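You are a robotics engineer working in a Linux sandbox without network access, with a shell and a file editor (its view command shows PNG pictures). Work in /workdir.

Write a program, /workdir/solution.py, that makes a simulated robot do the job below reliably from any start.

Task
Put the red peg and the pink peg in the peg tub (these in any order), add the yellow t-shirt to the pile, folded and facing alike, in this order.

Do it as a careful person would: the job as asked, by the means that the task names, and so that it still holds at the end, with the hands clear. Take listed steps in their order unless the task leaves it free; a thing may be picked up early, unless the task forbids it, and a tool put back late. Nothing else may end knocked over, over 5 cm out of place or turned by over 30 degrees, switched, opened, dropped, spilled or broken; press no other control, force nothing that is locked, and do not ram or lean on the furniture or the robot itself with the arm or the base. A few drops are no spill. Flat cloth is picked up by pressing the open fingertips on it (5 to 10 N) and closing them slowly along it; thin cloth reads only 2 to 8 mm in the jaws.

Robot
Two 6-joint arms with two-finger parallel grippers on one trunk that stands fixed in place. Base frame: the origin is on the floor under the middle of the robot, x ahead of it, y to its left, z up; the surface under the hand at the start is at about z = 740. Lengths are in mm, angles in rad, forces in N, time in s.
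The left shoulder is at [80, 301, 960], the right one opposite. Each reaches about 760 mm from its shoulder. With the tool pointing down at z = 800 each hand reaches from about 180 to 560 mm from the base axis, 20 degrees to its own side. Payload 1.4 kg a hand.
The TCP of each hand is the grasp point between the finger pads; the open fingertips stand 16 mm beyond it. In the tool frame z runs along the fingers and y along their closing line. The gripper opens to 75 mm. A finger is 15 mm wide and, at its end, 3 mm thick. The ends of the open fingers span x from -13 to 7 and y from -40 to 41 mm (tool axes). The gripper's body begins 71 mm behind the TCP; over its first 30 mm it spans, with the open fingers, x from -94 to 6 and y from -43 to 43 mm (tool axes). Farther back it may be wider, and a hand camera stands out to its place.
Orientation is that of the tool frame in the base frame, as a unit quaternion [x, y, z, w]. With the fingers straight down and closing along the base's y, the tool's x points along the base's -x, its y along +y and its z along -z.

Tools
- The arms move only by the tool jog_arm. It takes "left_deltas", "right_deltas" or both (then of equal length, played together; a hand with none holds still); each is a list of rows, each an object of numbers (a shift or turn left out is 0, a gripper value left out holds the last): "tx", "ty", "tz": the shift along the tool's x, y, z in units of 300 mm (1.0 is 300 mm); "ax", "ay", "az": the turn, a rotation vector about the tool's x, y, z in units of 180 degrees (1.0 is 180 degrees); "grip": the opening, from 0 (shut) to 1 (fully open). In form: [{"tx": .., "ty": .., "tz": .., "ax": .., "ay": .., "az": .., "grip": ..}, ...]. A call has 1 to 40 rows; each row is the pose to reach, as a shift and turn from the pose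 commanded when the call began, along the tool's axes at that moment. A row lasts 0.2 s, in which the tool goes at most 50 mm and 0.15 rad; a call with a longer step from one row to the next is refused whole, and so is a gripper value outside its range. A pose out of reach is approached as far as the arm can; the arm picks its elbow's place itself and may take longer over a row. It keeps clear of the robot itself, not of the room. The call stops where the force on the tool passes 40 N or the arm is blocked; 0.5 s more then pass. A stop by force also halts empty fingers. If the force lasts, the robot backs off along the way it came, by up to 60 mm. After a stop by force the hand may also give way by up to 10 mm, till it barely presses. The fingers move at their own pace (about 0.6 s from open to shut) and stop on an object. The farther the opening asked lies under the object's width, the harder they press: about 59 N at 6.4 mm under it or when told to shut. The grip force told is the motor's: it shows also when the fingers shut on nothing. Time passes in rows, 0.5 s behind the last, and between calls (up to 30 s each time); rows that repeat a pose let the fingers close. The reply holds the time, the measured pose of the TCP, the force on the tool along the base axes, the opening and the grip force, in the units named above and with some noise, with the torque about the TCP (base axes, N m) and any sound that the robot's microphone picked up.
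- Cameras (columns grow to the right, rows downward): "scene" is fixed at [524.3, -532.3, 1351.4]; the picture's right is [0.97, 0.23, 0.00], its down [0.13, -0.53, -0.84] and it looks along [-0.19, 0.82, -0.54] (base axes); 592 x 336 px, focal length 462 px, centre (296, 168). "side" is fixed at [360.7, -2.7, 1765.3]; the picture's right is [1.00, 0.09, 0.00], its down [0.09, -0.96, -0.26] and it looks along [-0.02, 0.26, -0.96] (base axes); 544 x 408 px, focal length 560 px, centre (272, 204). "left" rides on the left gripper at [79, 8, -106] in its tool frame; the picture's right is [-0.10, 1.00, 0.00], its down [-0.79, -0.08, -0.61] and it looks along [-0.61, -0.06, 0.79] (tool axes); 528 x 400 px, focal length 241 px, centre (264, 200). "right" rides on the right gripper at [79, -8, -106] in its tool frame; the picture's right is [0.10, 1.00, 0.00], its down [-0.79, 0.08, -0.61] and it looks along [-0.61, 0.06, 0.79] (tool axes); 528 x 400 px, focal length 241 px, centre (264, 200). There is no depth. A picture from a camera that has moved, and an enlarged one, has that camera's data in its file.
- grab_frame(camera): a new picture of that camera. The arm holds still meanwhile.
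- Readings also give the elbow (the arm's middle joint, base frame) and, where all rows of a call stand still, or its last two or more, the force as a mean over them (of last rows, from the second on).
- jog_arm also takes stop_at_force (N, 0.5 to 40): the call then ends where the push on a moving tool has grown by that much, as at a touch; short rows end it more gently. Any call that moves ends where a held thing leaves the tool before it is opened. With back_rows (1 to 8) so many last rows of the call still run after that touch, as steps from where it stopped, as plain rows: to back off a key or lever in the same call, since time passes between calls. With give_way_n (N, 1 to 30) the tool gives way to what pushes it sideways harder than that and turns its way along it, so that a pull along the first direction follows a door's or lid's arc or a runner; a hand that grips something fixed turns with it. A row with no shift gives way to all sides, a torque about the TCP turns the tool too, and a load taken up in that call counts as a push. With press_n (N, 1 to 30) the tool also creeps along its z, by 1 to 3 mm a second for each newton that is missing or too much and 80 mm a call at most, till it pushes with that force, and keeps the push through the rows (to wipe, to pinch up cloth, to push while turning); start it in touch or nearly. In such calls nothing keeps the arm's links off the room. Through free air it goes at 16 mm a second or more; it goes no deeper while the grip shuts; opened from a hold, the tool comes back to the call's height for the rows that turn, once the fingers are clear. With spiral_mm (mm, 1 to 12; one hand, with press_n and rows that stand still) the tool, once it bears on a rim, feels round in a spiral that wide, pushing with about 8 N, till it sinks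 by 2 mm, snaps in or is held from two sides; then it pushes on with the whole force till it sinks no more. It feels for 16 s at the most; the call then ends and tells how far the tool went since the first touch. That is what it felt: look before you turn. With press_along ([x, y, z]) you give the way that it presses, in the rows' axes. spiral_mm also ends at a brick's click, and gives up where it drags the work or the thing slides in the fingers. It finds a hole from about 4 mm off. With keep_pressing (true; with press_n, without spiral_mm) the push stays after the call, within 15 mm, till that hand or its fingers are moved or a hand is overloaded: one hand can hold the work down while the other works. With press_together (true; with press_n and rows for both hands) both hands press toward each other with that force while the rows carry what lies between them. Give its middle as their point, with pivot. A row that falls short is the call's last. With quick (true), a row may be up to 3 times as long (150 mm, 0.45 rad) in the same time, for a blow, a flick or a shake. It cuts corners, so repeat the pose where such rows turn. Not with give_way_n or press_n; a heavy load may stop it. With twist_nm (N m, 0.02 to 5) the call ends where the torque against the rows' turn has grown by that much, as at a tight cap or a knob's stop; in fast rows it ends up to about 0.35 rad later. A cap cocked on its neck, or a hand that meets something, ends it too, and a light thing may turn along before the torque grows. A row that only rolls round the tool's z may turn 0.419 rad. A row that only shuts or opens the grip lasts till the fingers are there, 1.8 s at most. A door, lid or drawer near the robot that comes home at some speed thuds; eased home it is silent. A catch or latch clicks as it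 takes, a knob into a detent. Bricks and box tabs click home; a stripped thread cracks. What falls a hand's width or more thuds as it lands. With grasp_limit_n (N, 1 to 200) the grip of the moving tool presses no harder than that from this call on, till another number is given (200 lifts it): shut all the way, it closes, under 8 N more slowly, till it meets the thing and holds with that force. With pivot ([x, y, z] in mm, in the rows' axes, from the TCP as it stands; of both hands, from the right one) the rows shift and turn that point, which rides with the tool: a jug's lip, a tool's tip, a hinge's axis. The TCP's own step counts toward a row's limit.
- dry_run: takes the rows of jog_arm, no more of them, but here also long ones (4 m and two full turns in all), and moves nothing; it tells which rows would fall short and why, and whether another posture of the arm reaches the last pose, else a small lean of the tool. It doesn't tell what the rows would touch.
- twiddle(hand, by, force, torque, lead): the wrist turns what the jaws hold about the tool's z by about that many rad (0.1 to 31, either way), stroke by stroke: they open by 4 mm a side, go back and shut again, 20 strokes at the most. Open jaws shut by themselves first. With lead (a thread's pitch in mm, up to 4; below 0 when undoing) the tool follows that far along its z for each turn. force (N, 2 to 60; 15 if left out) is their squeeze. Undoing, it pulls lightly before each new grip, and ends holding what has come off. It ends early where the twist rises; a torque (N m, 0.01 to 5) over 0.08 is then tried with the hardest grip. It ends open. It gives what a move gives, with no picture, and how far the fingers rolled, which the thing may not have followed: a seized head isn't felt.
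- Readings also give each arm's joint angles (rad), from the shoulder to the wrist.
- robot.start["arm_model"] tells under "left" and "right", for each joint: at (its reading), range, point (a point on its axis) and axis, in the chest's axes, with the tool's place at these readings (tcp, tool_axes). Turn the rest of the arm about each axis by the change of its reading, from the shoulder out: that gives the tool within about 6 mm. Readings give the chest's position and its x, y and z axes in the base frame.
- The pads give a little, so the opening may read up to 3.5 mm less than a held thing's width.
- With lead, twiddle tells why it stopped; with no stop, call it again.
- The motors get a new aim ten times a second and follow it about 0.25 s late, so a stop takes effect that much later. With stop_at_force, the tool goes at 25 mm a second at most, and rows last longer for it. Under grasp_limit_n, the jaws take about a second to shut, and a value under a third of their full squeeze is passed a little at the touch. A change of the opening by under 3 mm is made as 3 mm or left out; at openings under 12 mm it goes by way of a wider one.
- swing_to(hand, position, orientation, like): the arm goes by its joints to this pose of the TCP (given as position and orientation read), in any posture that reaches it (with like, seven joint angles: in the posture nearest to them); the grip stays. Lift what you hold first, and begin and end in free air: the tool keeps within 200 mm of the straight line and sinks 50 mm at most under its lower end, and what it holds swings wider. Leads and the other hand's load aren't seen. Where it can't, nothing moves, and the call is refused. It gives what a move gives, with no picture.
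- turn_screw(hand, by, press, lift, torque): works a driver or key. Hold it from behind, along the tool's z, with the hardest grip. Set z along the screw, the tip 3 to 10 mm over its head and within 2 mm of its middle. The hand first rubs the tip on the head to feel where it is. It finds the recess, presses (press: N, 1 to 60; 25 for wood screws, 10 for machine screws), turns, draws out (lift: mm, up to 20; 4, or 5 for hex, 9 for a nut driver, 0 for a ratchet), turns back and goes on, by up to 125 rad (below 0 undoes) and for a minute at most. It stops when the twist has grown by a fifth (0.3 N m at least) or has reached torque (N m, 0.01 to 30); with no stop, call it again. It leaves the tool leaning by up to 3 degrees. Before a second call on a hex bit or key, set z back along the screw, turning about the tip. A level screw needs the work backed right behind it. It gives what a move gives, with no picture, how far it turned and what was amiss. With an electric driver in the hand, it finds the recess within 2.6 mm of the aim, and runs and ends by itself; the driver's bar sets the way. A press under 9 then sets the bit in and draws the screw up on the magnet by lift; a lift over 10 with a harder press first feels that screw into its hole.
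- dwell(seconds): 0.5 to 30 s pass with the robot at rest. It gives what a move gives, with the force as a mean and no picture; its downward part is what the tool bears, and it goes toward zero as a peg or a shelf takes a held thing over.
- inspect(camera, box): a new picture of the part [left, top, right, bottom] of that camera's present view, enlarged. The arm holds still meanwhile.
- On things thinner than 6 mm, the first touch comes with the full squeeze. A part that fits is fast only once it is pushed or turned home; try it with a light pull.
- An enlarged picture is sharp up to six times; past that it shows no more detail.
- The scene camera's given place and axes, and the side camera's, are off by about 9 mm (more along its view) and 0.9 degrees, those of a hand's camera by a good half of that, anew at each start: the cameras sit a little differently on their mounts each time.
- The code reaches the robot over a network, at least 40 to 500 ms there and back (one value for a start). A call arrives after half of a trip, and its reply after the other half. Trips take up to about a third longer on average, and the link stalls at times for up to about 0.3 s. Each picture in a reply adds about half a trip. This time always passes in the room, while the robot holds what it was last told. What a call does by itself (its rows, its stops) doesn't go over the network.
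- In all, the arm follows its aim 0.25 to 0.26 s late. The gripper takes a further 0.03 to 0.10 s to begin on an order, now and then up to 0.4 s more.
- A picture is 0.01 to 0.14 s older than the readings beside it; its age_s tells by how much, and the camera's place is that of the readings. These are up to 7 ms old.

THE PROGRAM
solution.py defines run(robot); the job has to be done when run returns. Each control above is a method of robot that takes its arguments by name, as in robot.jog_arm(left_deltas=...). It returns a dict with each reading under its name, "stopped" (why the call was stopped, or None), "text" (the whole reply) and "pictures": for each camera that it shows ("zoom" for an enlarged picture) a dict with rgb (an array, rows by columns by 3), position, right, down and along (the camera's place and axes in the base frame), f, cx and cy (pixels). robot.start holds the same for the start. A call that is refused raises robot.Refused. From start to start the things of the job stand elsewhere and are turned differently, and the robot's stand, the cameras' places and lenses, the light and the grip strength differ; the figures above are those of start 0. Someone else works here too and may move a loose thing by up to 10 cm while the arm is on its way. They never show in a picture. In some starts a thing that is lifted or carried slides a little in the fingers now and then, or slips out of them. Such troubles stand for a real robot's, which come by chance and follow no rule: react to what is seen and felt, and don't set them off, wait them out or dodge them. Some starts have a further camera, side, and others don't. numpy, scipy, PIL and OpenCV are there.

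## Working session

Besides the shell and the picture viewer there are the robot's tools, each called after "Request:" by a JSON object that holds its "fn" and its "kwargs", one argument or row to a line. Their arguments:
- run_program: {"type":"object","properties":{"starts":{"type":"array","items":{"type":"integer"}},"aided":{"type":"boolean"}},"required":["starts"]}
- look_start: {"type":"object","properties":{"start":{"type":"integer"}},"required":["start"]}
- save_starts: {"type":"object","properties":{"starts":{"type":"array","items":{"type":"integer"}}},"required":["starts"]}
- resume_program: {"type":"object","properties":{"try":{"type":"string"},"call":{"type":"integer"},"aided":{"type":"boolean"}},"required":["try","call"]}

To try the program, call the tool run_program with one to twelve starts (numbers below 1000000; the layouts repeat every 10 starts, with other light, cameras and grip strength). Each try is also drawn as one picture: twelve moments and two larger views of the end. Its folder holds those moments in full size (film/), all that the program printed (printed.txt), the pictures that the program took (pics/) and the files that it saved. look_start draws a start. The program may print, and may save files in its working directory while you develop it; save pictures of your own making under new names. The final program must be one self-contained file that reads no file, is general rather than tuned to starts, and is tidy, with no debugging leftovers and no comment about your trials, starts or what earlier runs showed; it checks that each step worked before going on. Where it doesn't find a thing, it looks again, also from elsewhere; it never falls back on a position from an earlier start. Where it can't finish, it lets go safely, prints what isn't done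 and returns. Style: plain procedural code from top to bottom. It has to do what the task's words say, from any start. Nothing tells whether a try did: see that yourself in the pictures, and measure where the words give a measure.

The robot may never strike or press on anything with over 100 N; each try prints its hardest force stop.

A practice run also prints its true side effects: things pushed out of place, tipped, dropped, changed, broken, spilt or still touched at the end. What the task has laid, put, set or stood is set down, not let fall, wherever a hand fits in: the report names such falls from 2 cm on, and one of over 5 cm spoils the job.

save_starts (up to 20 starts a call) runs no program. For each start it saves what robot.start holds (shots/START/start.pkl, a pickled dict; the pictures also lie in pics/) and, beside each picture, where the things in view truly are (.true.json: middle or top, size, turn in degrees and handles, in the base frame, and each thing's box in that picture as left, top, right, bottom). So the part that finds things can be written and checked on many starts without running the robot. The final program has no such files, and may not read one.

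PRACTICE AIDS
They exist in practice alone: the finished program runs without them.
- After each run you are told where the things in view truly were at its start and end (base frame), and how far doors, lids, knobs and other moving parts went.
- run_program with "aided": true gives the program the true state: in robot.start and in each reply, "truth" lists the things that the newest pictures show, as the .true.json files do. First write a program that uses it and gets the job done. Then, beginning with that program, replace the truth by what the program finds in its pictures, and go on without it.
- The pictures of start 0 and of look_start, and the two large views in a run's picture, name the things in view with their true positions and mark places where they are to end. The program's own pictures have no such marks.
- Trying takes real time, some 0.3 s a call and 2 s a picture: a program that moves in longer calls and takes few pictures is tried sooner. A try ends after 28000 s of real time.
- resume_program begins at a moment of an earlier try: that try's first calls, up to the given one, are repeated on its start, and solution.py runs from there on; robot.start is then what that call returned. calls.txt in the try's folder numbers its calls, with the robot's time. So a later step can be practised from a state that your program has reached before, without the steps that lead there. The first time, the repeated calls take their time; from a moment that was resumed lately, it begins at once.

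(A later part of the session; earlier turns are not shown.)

View /workdir/v/p2.png

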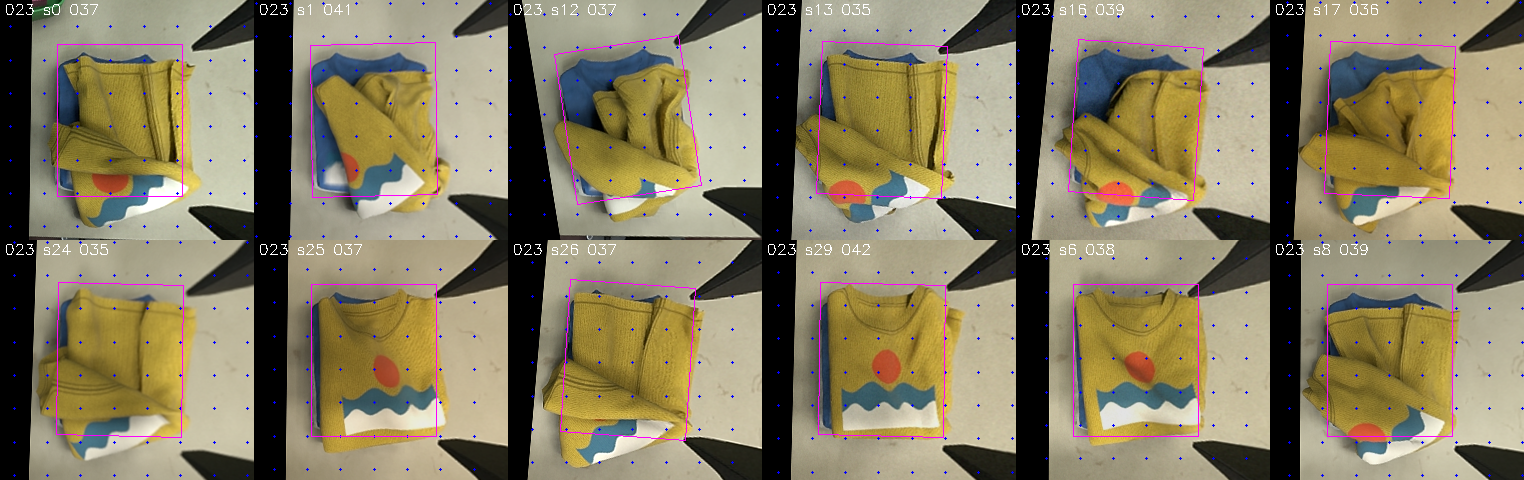

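```bash
cd /workdir && cat src/a_head.py src/b_arm.py
```

```text
"""Put two pegs in the peg tub, then fold the yellow t-shirt and lay it on the pile.

Lengths are in mm and angles in degrees unless a name says otherwise. A hand's pose is
that of its fingertips, in the base frame, after the correction found by calibrate().
"""
import cv2
import numpy as np

HANDS = ("left", "right")
SIDE = {"left": 1, "right": -1}
TABLE = 740.0
CLOTH = TABLE + 2
STAND = 195.0
UP = np.array([0.0, 0.0, 1.0])

# The robot: the fingertip in the tool frame, and per joint its dead band (which grows with
# the arm's reach), how far it droops past its command, its unread sag and its stiffness.
TIP = np.array([5.0, 0.0, 16.0])
PLAY = np.radians([0.43, 0.46, 1.1, 1.4, 0.85, 1.0])
PLAY_PER_REACH = np.radians([0.0, 0.29, 0.0, 0.0, 0.0, 0.0]) / 100
DROOP = np.radians([0.0, 0.2, 0.22, 0.0, 0.0, 0.0])
SAG = np.radians([0.0, -0.08, 0.0, -0.6, -0.55, -0.6]) / 100
CAMERA = np.array([79.0, 0.0, -106.0])
CLEAR_VIEW = np.array([-0.29, 0.0, 0.96])
STIFFNESS = np.array([160.0, 160.0, 160.0, 30.0, 30.0, 20.0]) * 1000

# The flat t-shirt: u runs from the hem to the collar, v to the left of its middle.
HEM_CORNER = np.array([0.0, 166.5])
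CUFF_CORNER = np.array([341.0, 261.0])
NECK = 434.0
HALF_OUTLINE = np.array([HEM_CORNER, (265, 166.5), (250, 205), CUFF_CORNER, (401, 156),
                         (438, 66), (449, 54), (437, 34), (NECK, 0)])
OUTLINE = np.vstack([HALF_OUTLINE[:-1] * [1, -1], HALF_OUTLINE[::-1]])

UNKNOWN, BARE, YELLOW, GREEN, RED, PINK, BLUE, OTHER = range(8)

robot = None
now = {}
arms = {}
whites = {}


class Failed(Exception):
    """A step did not work, or cannot be done."""


# ---------------------------------------------------------------- geometry

def unit(angle):
    return np.array([np.cos(np.radians(angle)), np.sin(np.radians(angle))])


def heading(d):
    return float(np.degrees(np.arctan2(d[1], d[0])))


def wrap(angle, period=360.0):
    return (angle + period / 2) % period - period / 2


def at(xy, z):
    return np.array([xy[0], xy[1], z], float)


def rotation(vector):
    return cv2.Rodrigues(np.asarray(vector, float))[0]


def rotation_vector(R):
    w = np.array([R[2, 1] - R[1, 2], R[0, 2] - R[2, 0], R[1, 0] - R[0, 1]]) / 2
    size = np.linalg.norm(w)
    return w * np.arctan2(size, (np.trace(R) - 1) / 2) / max(size, 1e-12)


def from_quaternion(q):
    v = np.array(q[:3], float)
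    size = np.linalg.norm(v)
    return rotation(v * 2 * np.arctan2(size, q[3]) / max(size, 1e-12))


def swing(tilt, toward):
    """The rotation that swings the tips of fingers that point down by tilt toward a heading."""
    return rotation(at(np.radians(tilt) * unit(toward - 90), 0))


def tool(yaw, tilt=0.0, toward=None):
    """Fingers down, closing across yaw, their tips swung out by tilt (toward yaw if not told)."""
    return swing(tilt, yaw if toward is None else toward) @ rotation(np.radians(yaw) * UP) @ np.diag([-1.0, 1.0, -1.0])


def to_base(frame, uv):
    """A frame on the table is (x, y, angle)."""
    return np.asarray(uv, float) @ np.array([unit(frame[2]), unit(frame[2] + 90)]) + frame[:2]


def to_frame(frame, xy):
    return (np.asarray(xy, float)[..., :2] - frame[:2]) @ np.array([unit(frame[2]), unit(frame[2] + 90)]).T


def offsets(points, polygon):
    """Signed distances of points from a polygon's edge."""
    sides = np.roll(polygon, -1, 0) - polygon
    d = points[:, None] - polygon
    d = d - np.clip((d * sides).sum(2) / (sides ** 2).sum(1), 0, 1)[..., None] * sides
    k = (d ** 2).sum(2).argmin(1)
    d, sides = d[np.arange(len(d)), k], sides[k]
    return np.linalg.norm(d, axis=1) * np.sign(d[:, 0] * sides[:, 1] - d[:, 1] * sides[:, 0])


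def robust_fit(residuals, start, spread, scales):
    """Gauss-Newton with outliers weighted down and a normal prior around the start."""
    x = np.zeros(len(start))
    for scale in scales:
        e = residuals(start + x * spread)
        J = np.array([residuals(start + (x + d) * spread) - e for d in np.eye(len(x)) * 0.02]).T / 0.02
        w = 0.4 / (scale ** 2 + e ** 2)
        x = x - np.linalg.solve(J.T @ (J * w[:, None]) + np.eye(len(x)), J.T @ (w * e) + x)
    return start + x * spread


# ---------------------------------------------------------------- arms

def set_up_arms():
    now.update(robot.start if "left_position" in robot.start else robot.dwell(seconds=0.5))
    origin, axes = np.array(now["chest position"]), np.array(now["chest axes"])
    for hand in HANDS:
        model = robot.start["arm_model"][hand]
        limits = np.array(model["range"], float)
        used = limits[:, 1] - limits[:, 0] > 0.1
        axis = np.array(model["axis"])[used] @ axes
        u, _, v = np.linalg.svd((np.array(model["tool_axes"]) @ axes).T)
        arms[hand] = {
            "used": used, "limits": limits[used], "at": np.array(model["at"])[used],
            "point": np.array(model["point"])[used] @ axes + origin,
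            "axis": axis / np.linalg.norm(axis, axis=1)[:, None],
            "tcp": np.array(model["tcp"]) @ axes + origin, "tool": u @ v,
            "fix": np.zeros(12), "opening": 75.0,
        }
        restart_from_reading(hand)


def joints(hand):
    return np.array(now[hand + "_joint angles"])[arms[hand]["used"]]


def chain(hand, q):
    """The TCP, the tool's axes, and the joints' points and axes, at the angles q."""
    arm = arms[hand]
    R, shift, points, axes = np.eye(3), np.zeros(3), [], []
    for point, axis, by in zip(arm["point"], arm["axis"], q - arm["at"]):
        points.append(R @ point + shift)
        axes.append(R @ axis)
        turn = rotation(axis * by)
        shift, R = shift + R @ (point - turn @ point), R @ turn
    return R @ arm["tcp"] + shift, R @ arm["tool"], np.array(points), np.array(axes)


def corrected(link, fix):
    """Where fingertips and tool truly are, with the joints' zero errors and their sag."""
    tcp, R, points, axes = link
    tip = tcp + R @ TIP
    lever = np.cross(axes, tcp + R @ [10, 0, -100] - points)[:, 2]
    error = fix[:6] + SAG * lever
    return tip + error @ np.cross(axes, tip - points), rotation(error @ axes) @ R


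def pose(hand):
    return corrected(chain(hand, joints(hand)), arms[hand]["fix"])


def solve_joints(hand, tip, R, q):
    """Joint readings near q that put the fingertips at this pose, or None."""
    arm = arms[hand]
    for _ in range(40):
        link = chain(hand, q)
        got, got_R = corrected(link, arm["fix"])
        error = np.r_[tip - got, 200 * rotation_vector(R @ got_R.T)]
        if np.linalg.norm(error) < 0.3:
            return q
        J = np.vstack([np.cross(link[3], got - link[2]).T, 200 * link[3].T])
        step = J.T @ np.linalg.solve(J @ J.T + 50 * np.eye(6), error)
        q = q + step * min(1.0, 0.4 / np.abs(step).max())
        q = np.clip(q, arm["limits"][:, 0] + 0.05, arm["limits"][:, 1] - 0.05)
    return None


def outward(hand, place):
    return heading(np.asarray(place[:2]) - arms[hand]["point"][0][:2])


def can_reach(hand, tip, R):
    """Whether the arm gets there with its elbow still well bent."""
    guess = np.array([np.radians(outward(hand, tip)), 0.5, 1.3, 1.0, 1.57, 0.0])
    q = solve_joints(hand, tip, R, guess)
    return (q is not None and q[2] > 0.75 - np.arccos(min(-R[2, 2], 1)) / 3
            and abs(q[3]) < arms[hand]["limits"][3, 1] - 0.1)


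def reaching(hand, tip, yaw, least=0.0, toward=None):
    """The least tilted tool at this yaw that reaches tip."""
    for tilt in np.arange(least, 86, 2.0):
        R = tool(yaw, tilt, outward(hand, tip) if toward is None else toward)
        if can_reach(hand, tip, R):
            return R
    raise Failed(f"the {hand} hand cannot reach {np.round(tip)}")


def leaned(hand, tip, R, near):
    """This pose and its joints, the tool leaning outward if the arm is too short for it otherwise."""
    for lean in range(0, 40, 2):
        axes = swing(lean, outward(hand, tip)) @ R
        q = solve_joints(hand, tip, axes, near)
        if q is not None and q[2] > 0.42:
            return (tip, axes), q
    raise Failed(f"the {hand} hand cannot reach {np.round(tip)}")


def command(hand, q, lead, push):
    """The pose to send so that the joints come to q from the side that lead tells, pushing down."""
    tcp, R, points, axes = chain(hand, q)
    play = PLAY + PLAY_PER_REACH * np.linalg.norm((tcp - points[0])[:2])
    load = -push * np.cross(axes, tcp + R @ TIP - points)[:, 2] / STIFFNESS
    limits = arms[hand]["limits"]
    return chain(hand, np.clip(q + play * lead - DROOP + load, limits[:, 0] + 0.01, limits[:, 1] - 0.01))[:2]


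def aim_at_reading(hand):
    arms[hand].update(q=joints(hand), aim=pose(hand), lead=np.zeros(6), push=0.0)


def restart_from_reading(hand):
    aim_at_reading(hand)
    arms[hand]["sent"] = chain(hand, joints(hand))[:2]


def plan(paths, step):
    """Cut the paths into rows. Gives per hand a list of its states, one a row.

    A path is a list of (tip, tool, opening) or (tip, tool, opening, downward push); None keeps a
    value. Each joint is commanded ahead of its motion by its dead band.
    """
    state = {h: {k: arms[h][k] for k in ("aim", "q", "lead", "push", "opening", "sent")} for h in paths}
    rows = {h: [] for h in paths}
    for goals, longest in zip(zip(*paths.values()), np.resize(step, 99)):
        legs, count = {}, 1
        for hand, (tip, R, opening, *push) in zip(paths, goals):
            old = state[hand]
            shift = np.zeros(3) if tip is None else np.asarray(tip, float) - old["aim"][0]
            turn = np.zeros(3) if R is None else rotation_vector(R @ old["aim"][1].T)
            legs[hand] = (old, shift, turn, old["opening"] if opening is None else opening, push[0] if push else 0.0)
            count = max(count, int(np.ceil(max(np.linalg.norm(shift) / longest, np.linalg.norm(turn) / 0.125) - 1e-6)))
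        for part in np.arange(1, count + 1) / count:
            new = {}
            for hand, (old, shift, turn, opening, push) in legs.items():
                aim, q = leaned(hand, old["aim"][0] + shift * part, rotation(turn * part) @ old["aim"][1], state[hand]["q"])
                lead = np.clip(state[hand]["lead"] + (q - state[hand]["q"]) / 0.004, -1, 1)
                push = old["push"] + (push - old["push"]) * part
                new[hand] = dict(aim=aim, q=q, lead=lead, push=push, opening=opening, sent=command(hand, q, lead, push))
            add_rows(rows, state, new)
            state = new
    return rows


def add_rows(rows, last, new):
    """Add one step, split up where it is longer than a row may be."""
    gaps = {h: (new[h]["sent"][0] - last[h]["sent"][0],
                rotation_vector(new[h]["sent"][1] @ last[h]["sent"][1].T)) for h in new}
    count = 1 + int(max(max(np.linalg.norm(d) / 49, np.linalg.norm(r) / 0.147) for d, r in gaps.values()))
    for hand, (shift, turn) in gaps.items():
        tcp, R = last[hand]["sent"]
        for part in np.arange(1, count + 1) / count:
            rows[hand].append(dict(new[hand], sent=(tcp + shift * part, rotation(turn * part) @ R)))


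def as_deltas(hand, rows):
    tcp, R = arms[hand]["sent"]
    deltas = []
    for row in rows:
        values = np.r_[R.T @ (row["sent"][0] - tcp) / 300, rotation_vector(R.T @ row["sent"][1]) / np.pi,
                       row["opening"] / 75]
        deltas.append(dict(zip(("tx", "ty", "tz", "ax", "ay", "az", "grip"), map(float, values))))
    return deltas


def move(paths, step=40.0, **options):
    """Play the hands' paths together, step mm a row (or a step for each leg); True if they ran to their end."""
    rows = plan(paths, step)
    while any(rows.values()):
        batch = {h: rows[h][:40] for h in rows}
        rows = {h: rows[h][40:] for h in rows}
        now.update(robot.jog_arm(**{h + "_deltas": as_deltas(h, batch[h]) for h in batch}, **options))
        for hand in batch:
            arms[hand].update(batch[hand][-1])
        trace(paths)  #dev
        if now["stopped"] or "out of reach" in now["text"]:
            for hand in batch:
                restart_from_reading(hand)
            return False
    return True


def is_clear(paths):
    """Whether the paths can be played without an arm meeting the robot."""
    try:
        rows = plan(paths, 60.0)
    except Failed:
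        return False
    picked = np.unique(np.linspace(0, len(rows[next(iter(rows))]) - 1, 12).round().astype(int))
    reply = robot.dry_run(**{h + "_deltas": as_deltas(h, [rows[h][i] for i in picked]) for h in rows})
    if "short" in reply["text"]: say("  dry", reply["text"][:260])  #dev
    return "short" not in reply["text"]


def settle(hands, within=3.5):
    """Take out what friction has left between the aim and the reading."""
    for _ in range(2):
        paths = {h: [(*arms[h]["aim"], None)] for h in hands
                 if np.linalg.norm(pose(h)[0] - arms[h]["aim"][0]) > within}
        if not paths:
            return
        for hand in paths:
            aim_at_reading(hand)
        move(paths)


def go(hand, tip, R, opening=None, clear=850.0):
    """Bring one hand to a pose, travelling no lower than clear and turning the way its wrist can."""
    here, here_R = arms[hand]["aim"]
    path = [(tip, R, opening)]
    if np.linalg.norm(tip[:2] - here[:2]) > 40:
        if tip[2] < clear:
            path.insert(0, (at(tip, clear), R, opening))
        rolls = [wrap(heading(-axes[:2, 0]) - outward(hand, p)) for p, axes in ((here, here_R), (tip, R))]
        if abs(rolls[0] - rolls[1]) > 90:
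            middle = at((here + tip) / 2, max(clear, (here[2] + tip[2]) / 2))
            path.insert(0, (middle, reaching(hand, middle, outward(hand, middle) + np.mean(rolls)), opening))
        if here[2] < clear - 20:
            path.insert(0, (at(here, clear), None, None))
    if not move({hand: path}):
        raise Failed(f"the {hand} hand was held up on its way")


def resting(hand):
    place = arms[hand]["point"][0][:2] + [210, SIDE[hand] * 60]
    return at(place, 930), tool(SIDE[hand] * 10), None


def rest(*hands):
    """Lift the hands and draw them back to their own sides."""
    paths = {}
    for hand in hands:
        tip = arms[hand]["aim"][0]
        lift = max(870 - tip[2], 0)
        paths[hand] = [(tip + at(-unit(outward(hand, tip)) * lift / 3 * (tip[0] > 400), lift), None, None), resting(hand)]
    if not move(paths):
        raise Failed("a hand was held up on its way back")
    for hand in hands:
        arm = arms[hand]
        if np.linalg.norm(pose(hand)[0] - arm["aim"][0]) > 8:
            arm.update(q=joints(hand), aim=pose(hand), sent=command(hand, joints(hand), arm["lead"], 0.0))
```

```bash
cd /workdir && cat src/e_cloth.py src/z_dev.py src/x5.py
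```

```text
# ---------------------------------------------------------------- handling cloth

V = dict(half=94, right_half=160, cuff_w=28, hem_w=32, out=5, bulge=16, comb=20, low=14, push=10, fold_w=30, length=229,  #dev
         hem_comb=18, hem_low=15, lift=260, lay_w=38, top=222, lay_z=16, lay_comb=16, gap=38, thin_roll=4.5, mid_roll=5.5,  #dev
         thick_roll=8, inset=15, trail=108, end_tilt=62, far_tilt=55, lay_reach=0, drag_comb=6)  #dev


def press_down(grips):
    """Set the open fingertips on the cloth. grips gives each hand's (middle, tool, opening)."""
    for _ in range(2):
        move({h: [(at(p, CLOTH + 45), R, w), (at(p, CLOTH + 18), R, w)] for h, (p, R, w) in grips.items()}, step=(35, 10))
        settle(grips)
        move({h: [(at(p, CLOTH + 1), R, w)] + [(at(p, CLOTH), R, w, V["push"] * k / 3) for k in (1, 2, 3)]
              for h, (p, R, w) in grips.items()}, step=4)
        if all(np.linalg.norm(pose(h)[0][:2] - grips[h][0]) < 9 for h in grips):
            break


def pinch(edges, roll):
    """Pinch up the cloth at its edge. edges gives each hand's (point outside the edge, way in, tool, opening).

    The tool is rolled so that the outer finger stands on the table and the inner one on the cloth.
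    The outer finger then sweeps the edge toward the inner one. Gives where each inner finger took hold.
    """
    holds, empty = {}, dict(edges)
    for attempt in range(3):
        press_down({h: (p + way * (w / 2 + attempt), swing(roll + 1.5 * attempt, heading(way)) @ R, w + 4 * attempt)
                    for h, (p, way, R, w) in empty.items()})
        paths = {}
        for hand, (_, way, _, _) in empty.items():
            w, start = arms[hand]["opening"], arms[hand]["aim"][0]
            holds[hand] = pose(hand)[0][:2] + way * w / 2
            paths[hand] = [(start + at(way * part * w / 2, -part), None, opening, V["push"])
                           for part, opening in ((0.25, 0.85 * w), (0.5, 0.62 * w), (0.75, 0.4 * w), (1.0, 0.0), (1.0, 0.0))]
        move(paths, grasp_limit_n=200)
        empty = {h: edges[h] for h in empty if not holds_cloth(h)}
        if not empty:
            return holds
        say("MISSED", list(empty))  #dev
        move({h: [(at(arms[h]["aim"][0], CLOTH + 4), None, 20.0), (at(arms[h]["aim"][0], CLOTH + 30), None, None)] for h in empty}, step=10)
    raise Failed("the yellow t-shirt could not be pinched up")


def holds_cloth(hand):
    return now[hand + "_grip_width"] > 1.0


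def over_fold(reach, bulge, count=4):
    """The way of a held edge over its fold line, as (distance past the line, height), the cloth hanging slack."""
    part = np.linspace(-1, 1, 2 * count + 1)[1:]
    return np.c_[part * reach, (1 - np.abs(part)) * (reach + 4 * bulge * np.abs(part))]


def look_at_shirt(frame, middle, hand="left"):
    return look_from_above(hand, to_base(frame, middle), frame[2] - SIDE[hand] * 85, 1000)


def yellow_outline(views, frame, z):
    """The largest patch of yellow, as points of a frame."""
    box = (-160, 560, -330, 330)
    votes = sum((labels == YELLOW) * 1.0 - (labels == BARE) for labels in (top_view(v, frame, box, z) for v in views))
    found = blobs(cv2.morphologyEx((votes > 0).astype(np.uint8), cv2.MORPH_OPEN, np.ones((5, 5), np.uint8)), 9)
    if not found:
        raise Failed("the yellow t-shirt is lost from view")
    return found[0] + [box[0], box[2]]


def border(points, axis, sign, first, last):
    """The patch's border on one side along an axis, for each mm across from first to last."""
    across = np.floor(points[:, 1 - axis]).astype(int)
    found = [(k + 0.5, sign * (sign * points[across == k, axis]).max()) for k in range(int(first), int(last), 2) if (across == k).any()]
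    if len(found) < 3:
        raise Failed("the yellow t-shirt does not lie as expected")
    return np.array(found)


# ---------------------------------------------------------------- folding

def take_side(frame, s):
    """Pinch the cuff and the side seam on side s. Gives the holds in the frame."""
    cuff_hand, seam_hand = ("left", "right") if s > 0 else ("right", "left")
    grips = {cuff_hand: (CUFF_CORNER + [-3, V["out"] - 3], -8, 6, V["cuff_w"]),
             seam_hand: ((max(25, 286 - frame[0]), HEM_CORNER[1] + V["out"] - 1), 50, 31, V["hem_w"])}
    edges = {}
    for hand, ((u, v), yaw, tilt, w) in grips.items():
        point, yaw = to_base(frame, (u, s * v)), frame[2] + s * yaw
        edges[hand] = (point, unit(yaw - s * 90), reaching(hand, at(point, CLOTH + 70), yaw, tilt, yaw), w)
    move({h: [(at(p + way * w / 2, CLOTH + 70), R, w)] for h, (p, way, R, w) in edges.items()})
    holds = {h: to_frame(frame, p) for h, p in pinch(edges, V["thin_roll"]).items()}
    say("holds", holds, [now[h + "_grip_width"] for h in HANDS])  #dev
    return holds


def drag(holds, frame, goal):
    """Raise the holds just off the table and draw the shirt from one frame to the other."""
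    move({h: [(at(to_base(f, hold), CLOTH + 8), None, None) for f in (frame, goal)] for h, hold in holds.items()}, step=(10, 14))


def side_fold_path(hand, frame, hold, line, yaws, tilt, toward=None):
    """The way of a hold over the fold line v = line, its yaw going from the first of yaws to the second."""
    s, reach = np.sign(line), abs(hold[1] - line) - 3
    places = [at(to_base(frame, (hold[0], hold[1] - s * (reach + past))), CLOTH + max(height + 3, V["low"]))
              for past, height in over_fold(reach, V["bulge"])]
    return [(p, reaching(hand, p, frame[2] + yaw, tilt, toward), None) for p, yaw in zip(places, np.linspace(*yaws, len(places)))]


def let_go(combs, onward):
    """Open the hands, brush each turned edge flat by combs[hand] mm along onward, and lift them away."""
    paths = {}
    for hand, comb in combs.items():
        tip = arms[hand]["aim"][0] + at(onward * comb, 0)
        back = at(-unit(outward(hand, tip)), 0)
        paths[hand] = [(None, None, 24.0), (None, None, None)] + [
            (p, None, None) for p in (tip, tip + UP * 28 + back * 4, tip + UP * 75 + back * (70 if tip[0] > 340 else 40))]
    move(paths, step=(40, 40, 15, 20, 40))
    say("laid", [now[h + "_grip_width"] for h in HANDS])  #dev


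def fold_right_sleeve(frame, goal):
    """Draw the shirt to the goal frame by its right side and turn that sleeve in."""
    holds = take_side(frame, -1)
    drag(holds, frame, goal)
    let_go({"left": V["drag_comb"]}, unit(goal[2] - 90))
    rest("left")
    move({"right": side_fold_path("right", goal, holds["right"], -V["right_half"], (8, 14), 8)}, step=[24] * 6 + [16, 12])
    let_go({"right": V["comb"]}, unit(goal[2] + 90))
    rest("right")


def fold_left_side(frame):
    """Fold the left side over along the pile's width. Gives the frame in which the shirt then lies."""
    holds, goal = take_side(frame, 1), np.r_[to_base(frame, (0, 8)), frame[2]]
    drag(holds, frame, goal)
    move({"left": side_fold_path("left", goal, holds["left"], V["half"], (-8, -14), 8),
          "right": side_fold_path("right", goal, holds["right"], V["half"], (46, 10), 38, 78)}, step=[24] * 6 + [16, 12])
    let_go({"left": V["comb"], "right": V["hem_comb"]}, unit(goal[2] - 90))
    rest(*HANDS)
    return goal


def fold_in_half(frame, points):
    """Lay the hem on the shoulders. Gives the frame at the middle of the fold."""
    way, edges, w = unit(frame[2]), {}, V["fold_w"]
    for hand, s in SIDE.items():
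        v = s * max(s * np.median(border(points, 1, s, 10, 45)[:, 1]) - V["inset"], 58)
        u = np.median(border(points, 0, -1, v - 8, v + 8)[:, 1])
        edges[hand] = [to_base(frame, (u - V["out"] - 1, v)), way, None, w]
    tilt = np.interp(np.linalg.norm(edges["left"][0] - edges["right"][0]), (130, 190, 240), (30, 20, 10))
    for hand, s in SIDE.items():
        edges[hand][2] = tool(frame[2] - s * 88, tilt)
    move({h: [(at(p + way * w / 2, 850), R, w)] for h, (p, way, R, w) in edges.items()})
    holds = {h: to_frame(frame, p) for h, p in pinch(edges, V["mid_roll"]).items()}
    say("holds", holds, [now[h + "_grip_width"] for h in HANDS])  #dev
    held = np.mean([u for u, v in holds.values()])
    place = lambda hand, u, height: at(to_base(frame, (u, holds[hand][1])), CLOTH + height)
    move({h: [(place(h, held, 20), None, None), (place(h, held, V["lift"]), tool(frame[2] - s * 88, 26), None)]
          for h, s in SIDE.items()}, step=(10, 25))
    seen_points = yellow_outline([look(h) for h in HANDS], frame, CLOTH + 3)
    neck = np.percentile(seen_points[np.abs(seen_points[:, 1]) < 75, 0], 99.8)
    say("neck", neck, "held", held)  #dev
    neck = np.clip(neck, held + 220, held + 310)
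    fold, reach = neck - V["length"], 449 - held - V["length"] - 9
    paths = {}
    for hand, s in SIDE.items():
        paths[hand] = []
        for past, height in over_fold(reach, V["bulge"])[3:]:
            tip = place(hand, fold + past, max(height + 14, V["hem_low"]))
            yaw = frame[2] - s * (88 - 10 * past / reach)
            paths[hand].append((tip, reaching(hand, tip, yaw, tilt + 8, yaw + s * 30 * past / reach), None))
    move(paths, step=(25, 25, 25, 20, 14))
    say("laid", [now[h + "_grip_width"] for h in HANDS])  #dev
    paths = {}
    for hand, s in SIDE.items():
        ahead = arms[hand]["aim"][0] + at(way * V["comb"], 0)
        R = reaching(hand, ahead + UP * 30, frame[2] - s * 78, tilt + 8, frame[2] - s * 48)
        paths[hand] = [(None, None, 24.0), (None, None, None), (ahead, R, None), (ahead + UP * 35, R, None),
                       (ahead + at(unit(frame[2] + s * 140) * 70, 90), R, None)]
    move(paths, step=[40, 40, 15, 20, 40])
    return np.r_[to_base(frame, (fold, 0)), frame[2]]


def measure_bundle(view, frame):
    """The frame of the shirt folded in half, at its near left corner, and its length."""
    points = yellow_outline([view], frame, CLOTH + 12)
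    fold = np.median(border(points, 0, -1, -40, 70)[:, 1])
    edge = border(points, 1, 1, fold + 20, fold + 190)
    slope, offset = np.polyfit(*edge.T, 1)
    corner = np.r_[to_base(frame, (fold, offset + slope * fold)), frame[2] + np.degrees(slope)]
    length = np.percentile(points[np.abs(points[:, 1]) < 75, 0], 99.8) - fold
    say("bundle", corner.round(1), "length", length, "edge", edge[::10, 1].round())  #dev
    return corner, length


# ---------------------------------------------------------------- the pile

def push_pile(pile, goal):
    """Slide the pile sideways to the goal frame with the two open fingertips, turning it on the way."""
    s = np.sign(goal[1] - pile[1])

    def pusher(frame, gap, z, push=0.0):
        tip = at(to_base(frame, (0, -s * (98 + gap))), z)
        yaw = np.clip(frame[2] - s * 90, outward("left", tip) - 122, outward("left", tip) + 108)
        return tip, (reaching("left", tip, yaw) if s < 0 else tool(yaw, -22)), None, push

    low = TABLE + (8 if s < 0 else 7)
    go("left", *pusher(pile, 28, 845)[:2], 75.0, clear=870)
    path = [pusher(pile, 28, TABLE + 30), pusher(pile, 24, low), pusher(pile, 0, low, 2.0 * (s > 0))]
    for part in np.linspace(0, 1, 6)[1:]:
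        frame = pile[:3] + (goal[:3] - pile[:3]) * [part, part, min(1, 1.4 * part)]
        path.append(pusher(frame, -3, low, 2.0 * (s > 0)))
    pushed = move({"left": path}, step=[20, 8, 6] + [12] * 5)
    move({"left": [pusher(goal, 25, TABLE + 14), pusher(goal, 30, 860)] if pushed else
          [(at(arms["left"]["aim"][0], 860), None, None)]}, step=(10, 30))


def lay_on_pile(corner, length, pile):
    """Lift the shirt by its left edge, let its other side trail onto the pile, and lay it over, front up."""
    w, width = V["lay_w"], 189
    edges = {}
    for hand, u, out, yaw, tilt in (("right", 32, 6, 47, 33), ("left", 178, 12, -30, 14)):
        way = unit(corner[2] + yaw - 90)
        point = to_base(corner, (u - w * np.sin(np.radians(yaw)), out))
        edges[hand] = (point, way, tool(corner[2] + yaw, tilt), w)
    move({h: [(at(p + way * w / 2, 830), R, w)] for h, (p, way, R, w) in edges.items()})
    holds = {h: to_frame(corner, p) for h, p in pinch(edges, V["thick_roll"]).items()}
    say("holds", holds, [now[h + "_grip_width"] for h in HANDS])  #dev
    T = V["end_tilt"]
    tools = {"right": ((47, 34, 47), (40, 44, 56), (26, 60, 70), (16, 72, 74), (12, 76, 74), (8, 76, 74),
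                       (4, 72, 74), (0, 68, 74), (-4, T + 2, 74), (-6, T, 74)),
             "left": ((-30, 14, -30), (-30, 14, -30), (-30, 18, -30), (-30, 22, -20), (-30, 22, -15), (-28, 18, -15),
                      (-24, 10, -15), (-20, 4, -15), (-16, 0, -15), (-14, 0, -15))}
    paths = {}
    for hand, (u, v) in holds.items():
        reach = width + v + V["lay_reach"]
        over = lambda across, height: at(to_base(pile, (u - length / 2, across)), PILE_TOP + height)
        places = [at(to_base(corner, (u, v)), CLOTH + 25), at(to_base(corner, (u, v + 15)), PILE_TOP + 60),
                  over(-60, 170), over(30, V["top"] - 5), over(V["trail"] - 6, V["top"]), over(V["trail"], 178)]
        places += [over(94 - past, max(height + 18, V["lay_z"])) for past, height in over_fold(reach, 24)[4:]]
        paths[hand] = [(p, reaching(hand, p, pile[2] + yaw, tilt, toward), None) for p, (yaw, tilt, toward) in zip(places, tools[hand])]
    move({h: p[:6] for h, p in paths.items()}, step=(10, 20, 22, 22, 20, 15))
    devlook("scene")  #dev
    move({h: p[6:] for h, p in paths.items()}, step=(18, 20, 18, 12))
    say("laid", [now[h + "_grip_width"] for h in HANDS])  #dev
    onward = at(unit(pile[2] - 90), 0)
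    for hand in ("right", "left"):
        tip = arms[hand]["aim"][0]
        if hand == "left":
            move({hand: [(tip, tool(pile[2] + 4, V["far_tilt"], pile[2] + 74), None)]})
        tip = tip + onward * V["lay_comb"]
        move({hand: [(None, None, 22.0), (None, None, None), (tip, None, None), (tip + onward * 25 + UP * 8, None, None),
                     (at(tip + onward * 110, 870), tool(0, 25, 60), None)]}, step=[40, 40, 10, 14, 40])
        if hand == "right":
            rest(hand)

import time, pickle, traceback
T0=time.time(); LOG=open('log.txt','w',buffering=1); NP=[0]; TRUTH={}
np.set_printoptions(suppress=True,linewidth=200)
import builtins
def say(*a): builtins.print(*a,file=LOG)
print=say
def trace(paths):
    import sys
    s=f"  {sys._getframe(2).f_code.co_name}:{sys._getframe(2).f_lineno} t={now['time']} r={time.time()-T0:.0f}"
    for h in paths:
        p=pose(h)[0]; s+=f" |{h[0]} {p.round().astype(int)} e{(p-arms[h]['aim'][0]).round().astype(int)} F{np.round(now[h+'_force']).astype(int)} w{now[h+'_grip_width']}"
    say(s,now['stopped'] or '')
    for l in now['text'].split('\n'):
        if l and not l.startswith(('time','left_','right_','chest','left joints','right joints','truth','stops so far','stopped')): say('    >',l[:300])
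def seen(reply):
    for t in reply.get('truth',[]): TRUTH[t['name']]=t
_as_view=as_view
def as_view(camera,picture):
    v=_as_view(camera,picture); NP[0]+=1
    c,R=camera_pose(v); pickle.dump(dict(v,place=c,axes=R,link=None,raw={k:v[k] for k in('place','axes','link')},truth=dict(TRUTH)),open(f'view{NP[0]:03d}_{camera}.pkl','wb')); say(f'  view{NP[0]:03d}_{camera}')
    return v
def shirt_truth():
    t=TRUTH.get('yellow t-shirt')
    if t: say('   truth',np.array(t['own_corners']).astype(int).tolist(),t['neck'],t['top_z'])
def run(the_robot):
    global robot
    robot=the_robot; seen(robot.start)
    try: main()
    except Exception: say(traceback.format_exc())
def devlook(*cams):
    for c in cams:
        if c in robot.start['pictures']: seen(robot.grab_frame(camera=c))
    shirt_truth()
def start_number():
    import os,re
    m=re.search(r'start(\d+)',os.getcwd()); say('cwd',os.getcwd())
    return int(m.group(1)) if m else int(sum(robot.start['left_position'])*10)
def prepare(frame):
    frame=fit_shirt([look_at_shirt(frame,(225,-60))],frame)[0]; rest('left')
    goal=np.array([255,max(15,frame[1]-122),0])
    fold_right_sleeve(frame,goal)
    views=[look_at_shirt(goal,(225,150)),look_at_shirt(goal,(225,0))]
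    frame,share=fit_shirt(views,goal,lambda p:p[:,1]>-40); shirt_truth(); say('goal',goal,'frame',frame.round(1),share)
    rest('left')
    frame=fold_left_side(frame)
    points=yellow_outline([look_at_shirt(frame,(225,-20))],frame,CLOTH+4); shirt_truth(); say('strip',border(points,1,1,10,420)[::20,1].round()); rest('left')
    frame=fold_in_half(frame,points); rest(*HANDS)
    return frame
def fetch(frame,pile):
    corner,length=measure_bundle(look_at_shirt(frame,(115,0)),frame); shirt_truth()
    work=np.r_[to_base(corner,(114,V['gap']+95)),corner[2]]
    push_pile(pile,work)
    near=see_pile(look_from_above('left',work,work[2]-85,1010),work); say('work',work.round(1),near.round(1))
    view=look_at_shirt(frame,(115,0))
    rest('left')
    return view,near
def finish(frame,view,near,pile):
    corner,length=measure_bundle(view,frame)
    lay_on_pile(corner,length,near); rest('left')
    say('pile',near.round()); look_from_above('left',near,near[2]-85,1020); say('placed'); rest('left'); devlook('scene'); say(TRUTH.get('yellow t-shirt'))
    p=at(to_base(near,(0,-235)),860); go('right',p,tool(near[2]+80,35)); look('right'); say('sideview'); rest('right')
    push_pile(near,pile)
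    say('pile',pile.round()); look_from_above('left',pile,10,1010); rest('left'); devlook('scene'); say(TRUTH.get('yellow t-shirt'))
def main():
    set_up_arms()
    n=start_number()
    V.update([dict(),dict(lay_w=32,fold_w=26,cuff_w=26,hem_w=30),dict(end_tilt=50,far_tilt=35,lay_comb=24)][n//10%3]); say(n,V)
    frame=find_shirt_and_calibrate()
    pile=find_pile(np.array(SEARCH_PLACES[2],float))[1]; say('home',pile.round())
    say('left',put_pegs_in_tub(pile))
    rest('left')
    frame=prepare(frame)
    view,near=fetch(frame,pile)
    pickle.dump((frame,view,near,pile,arms,whites),open('state.pkl','wb')); robot.dwell(seconds=0.5); say('STATE',now['time'])
    finish(frame,view,near,pile)
```

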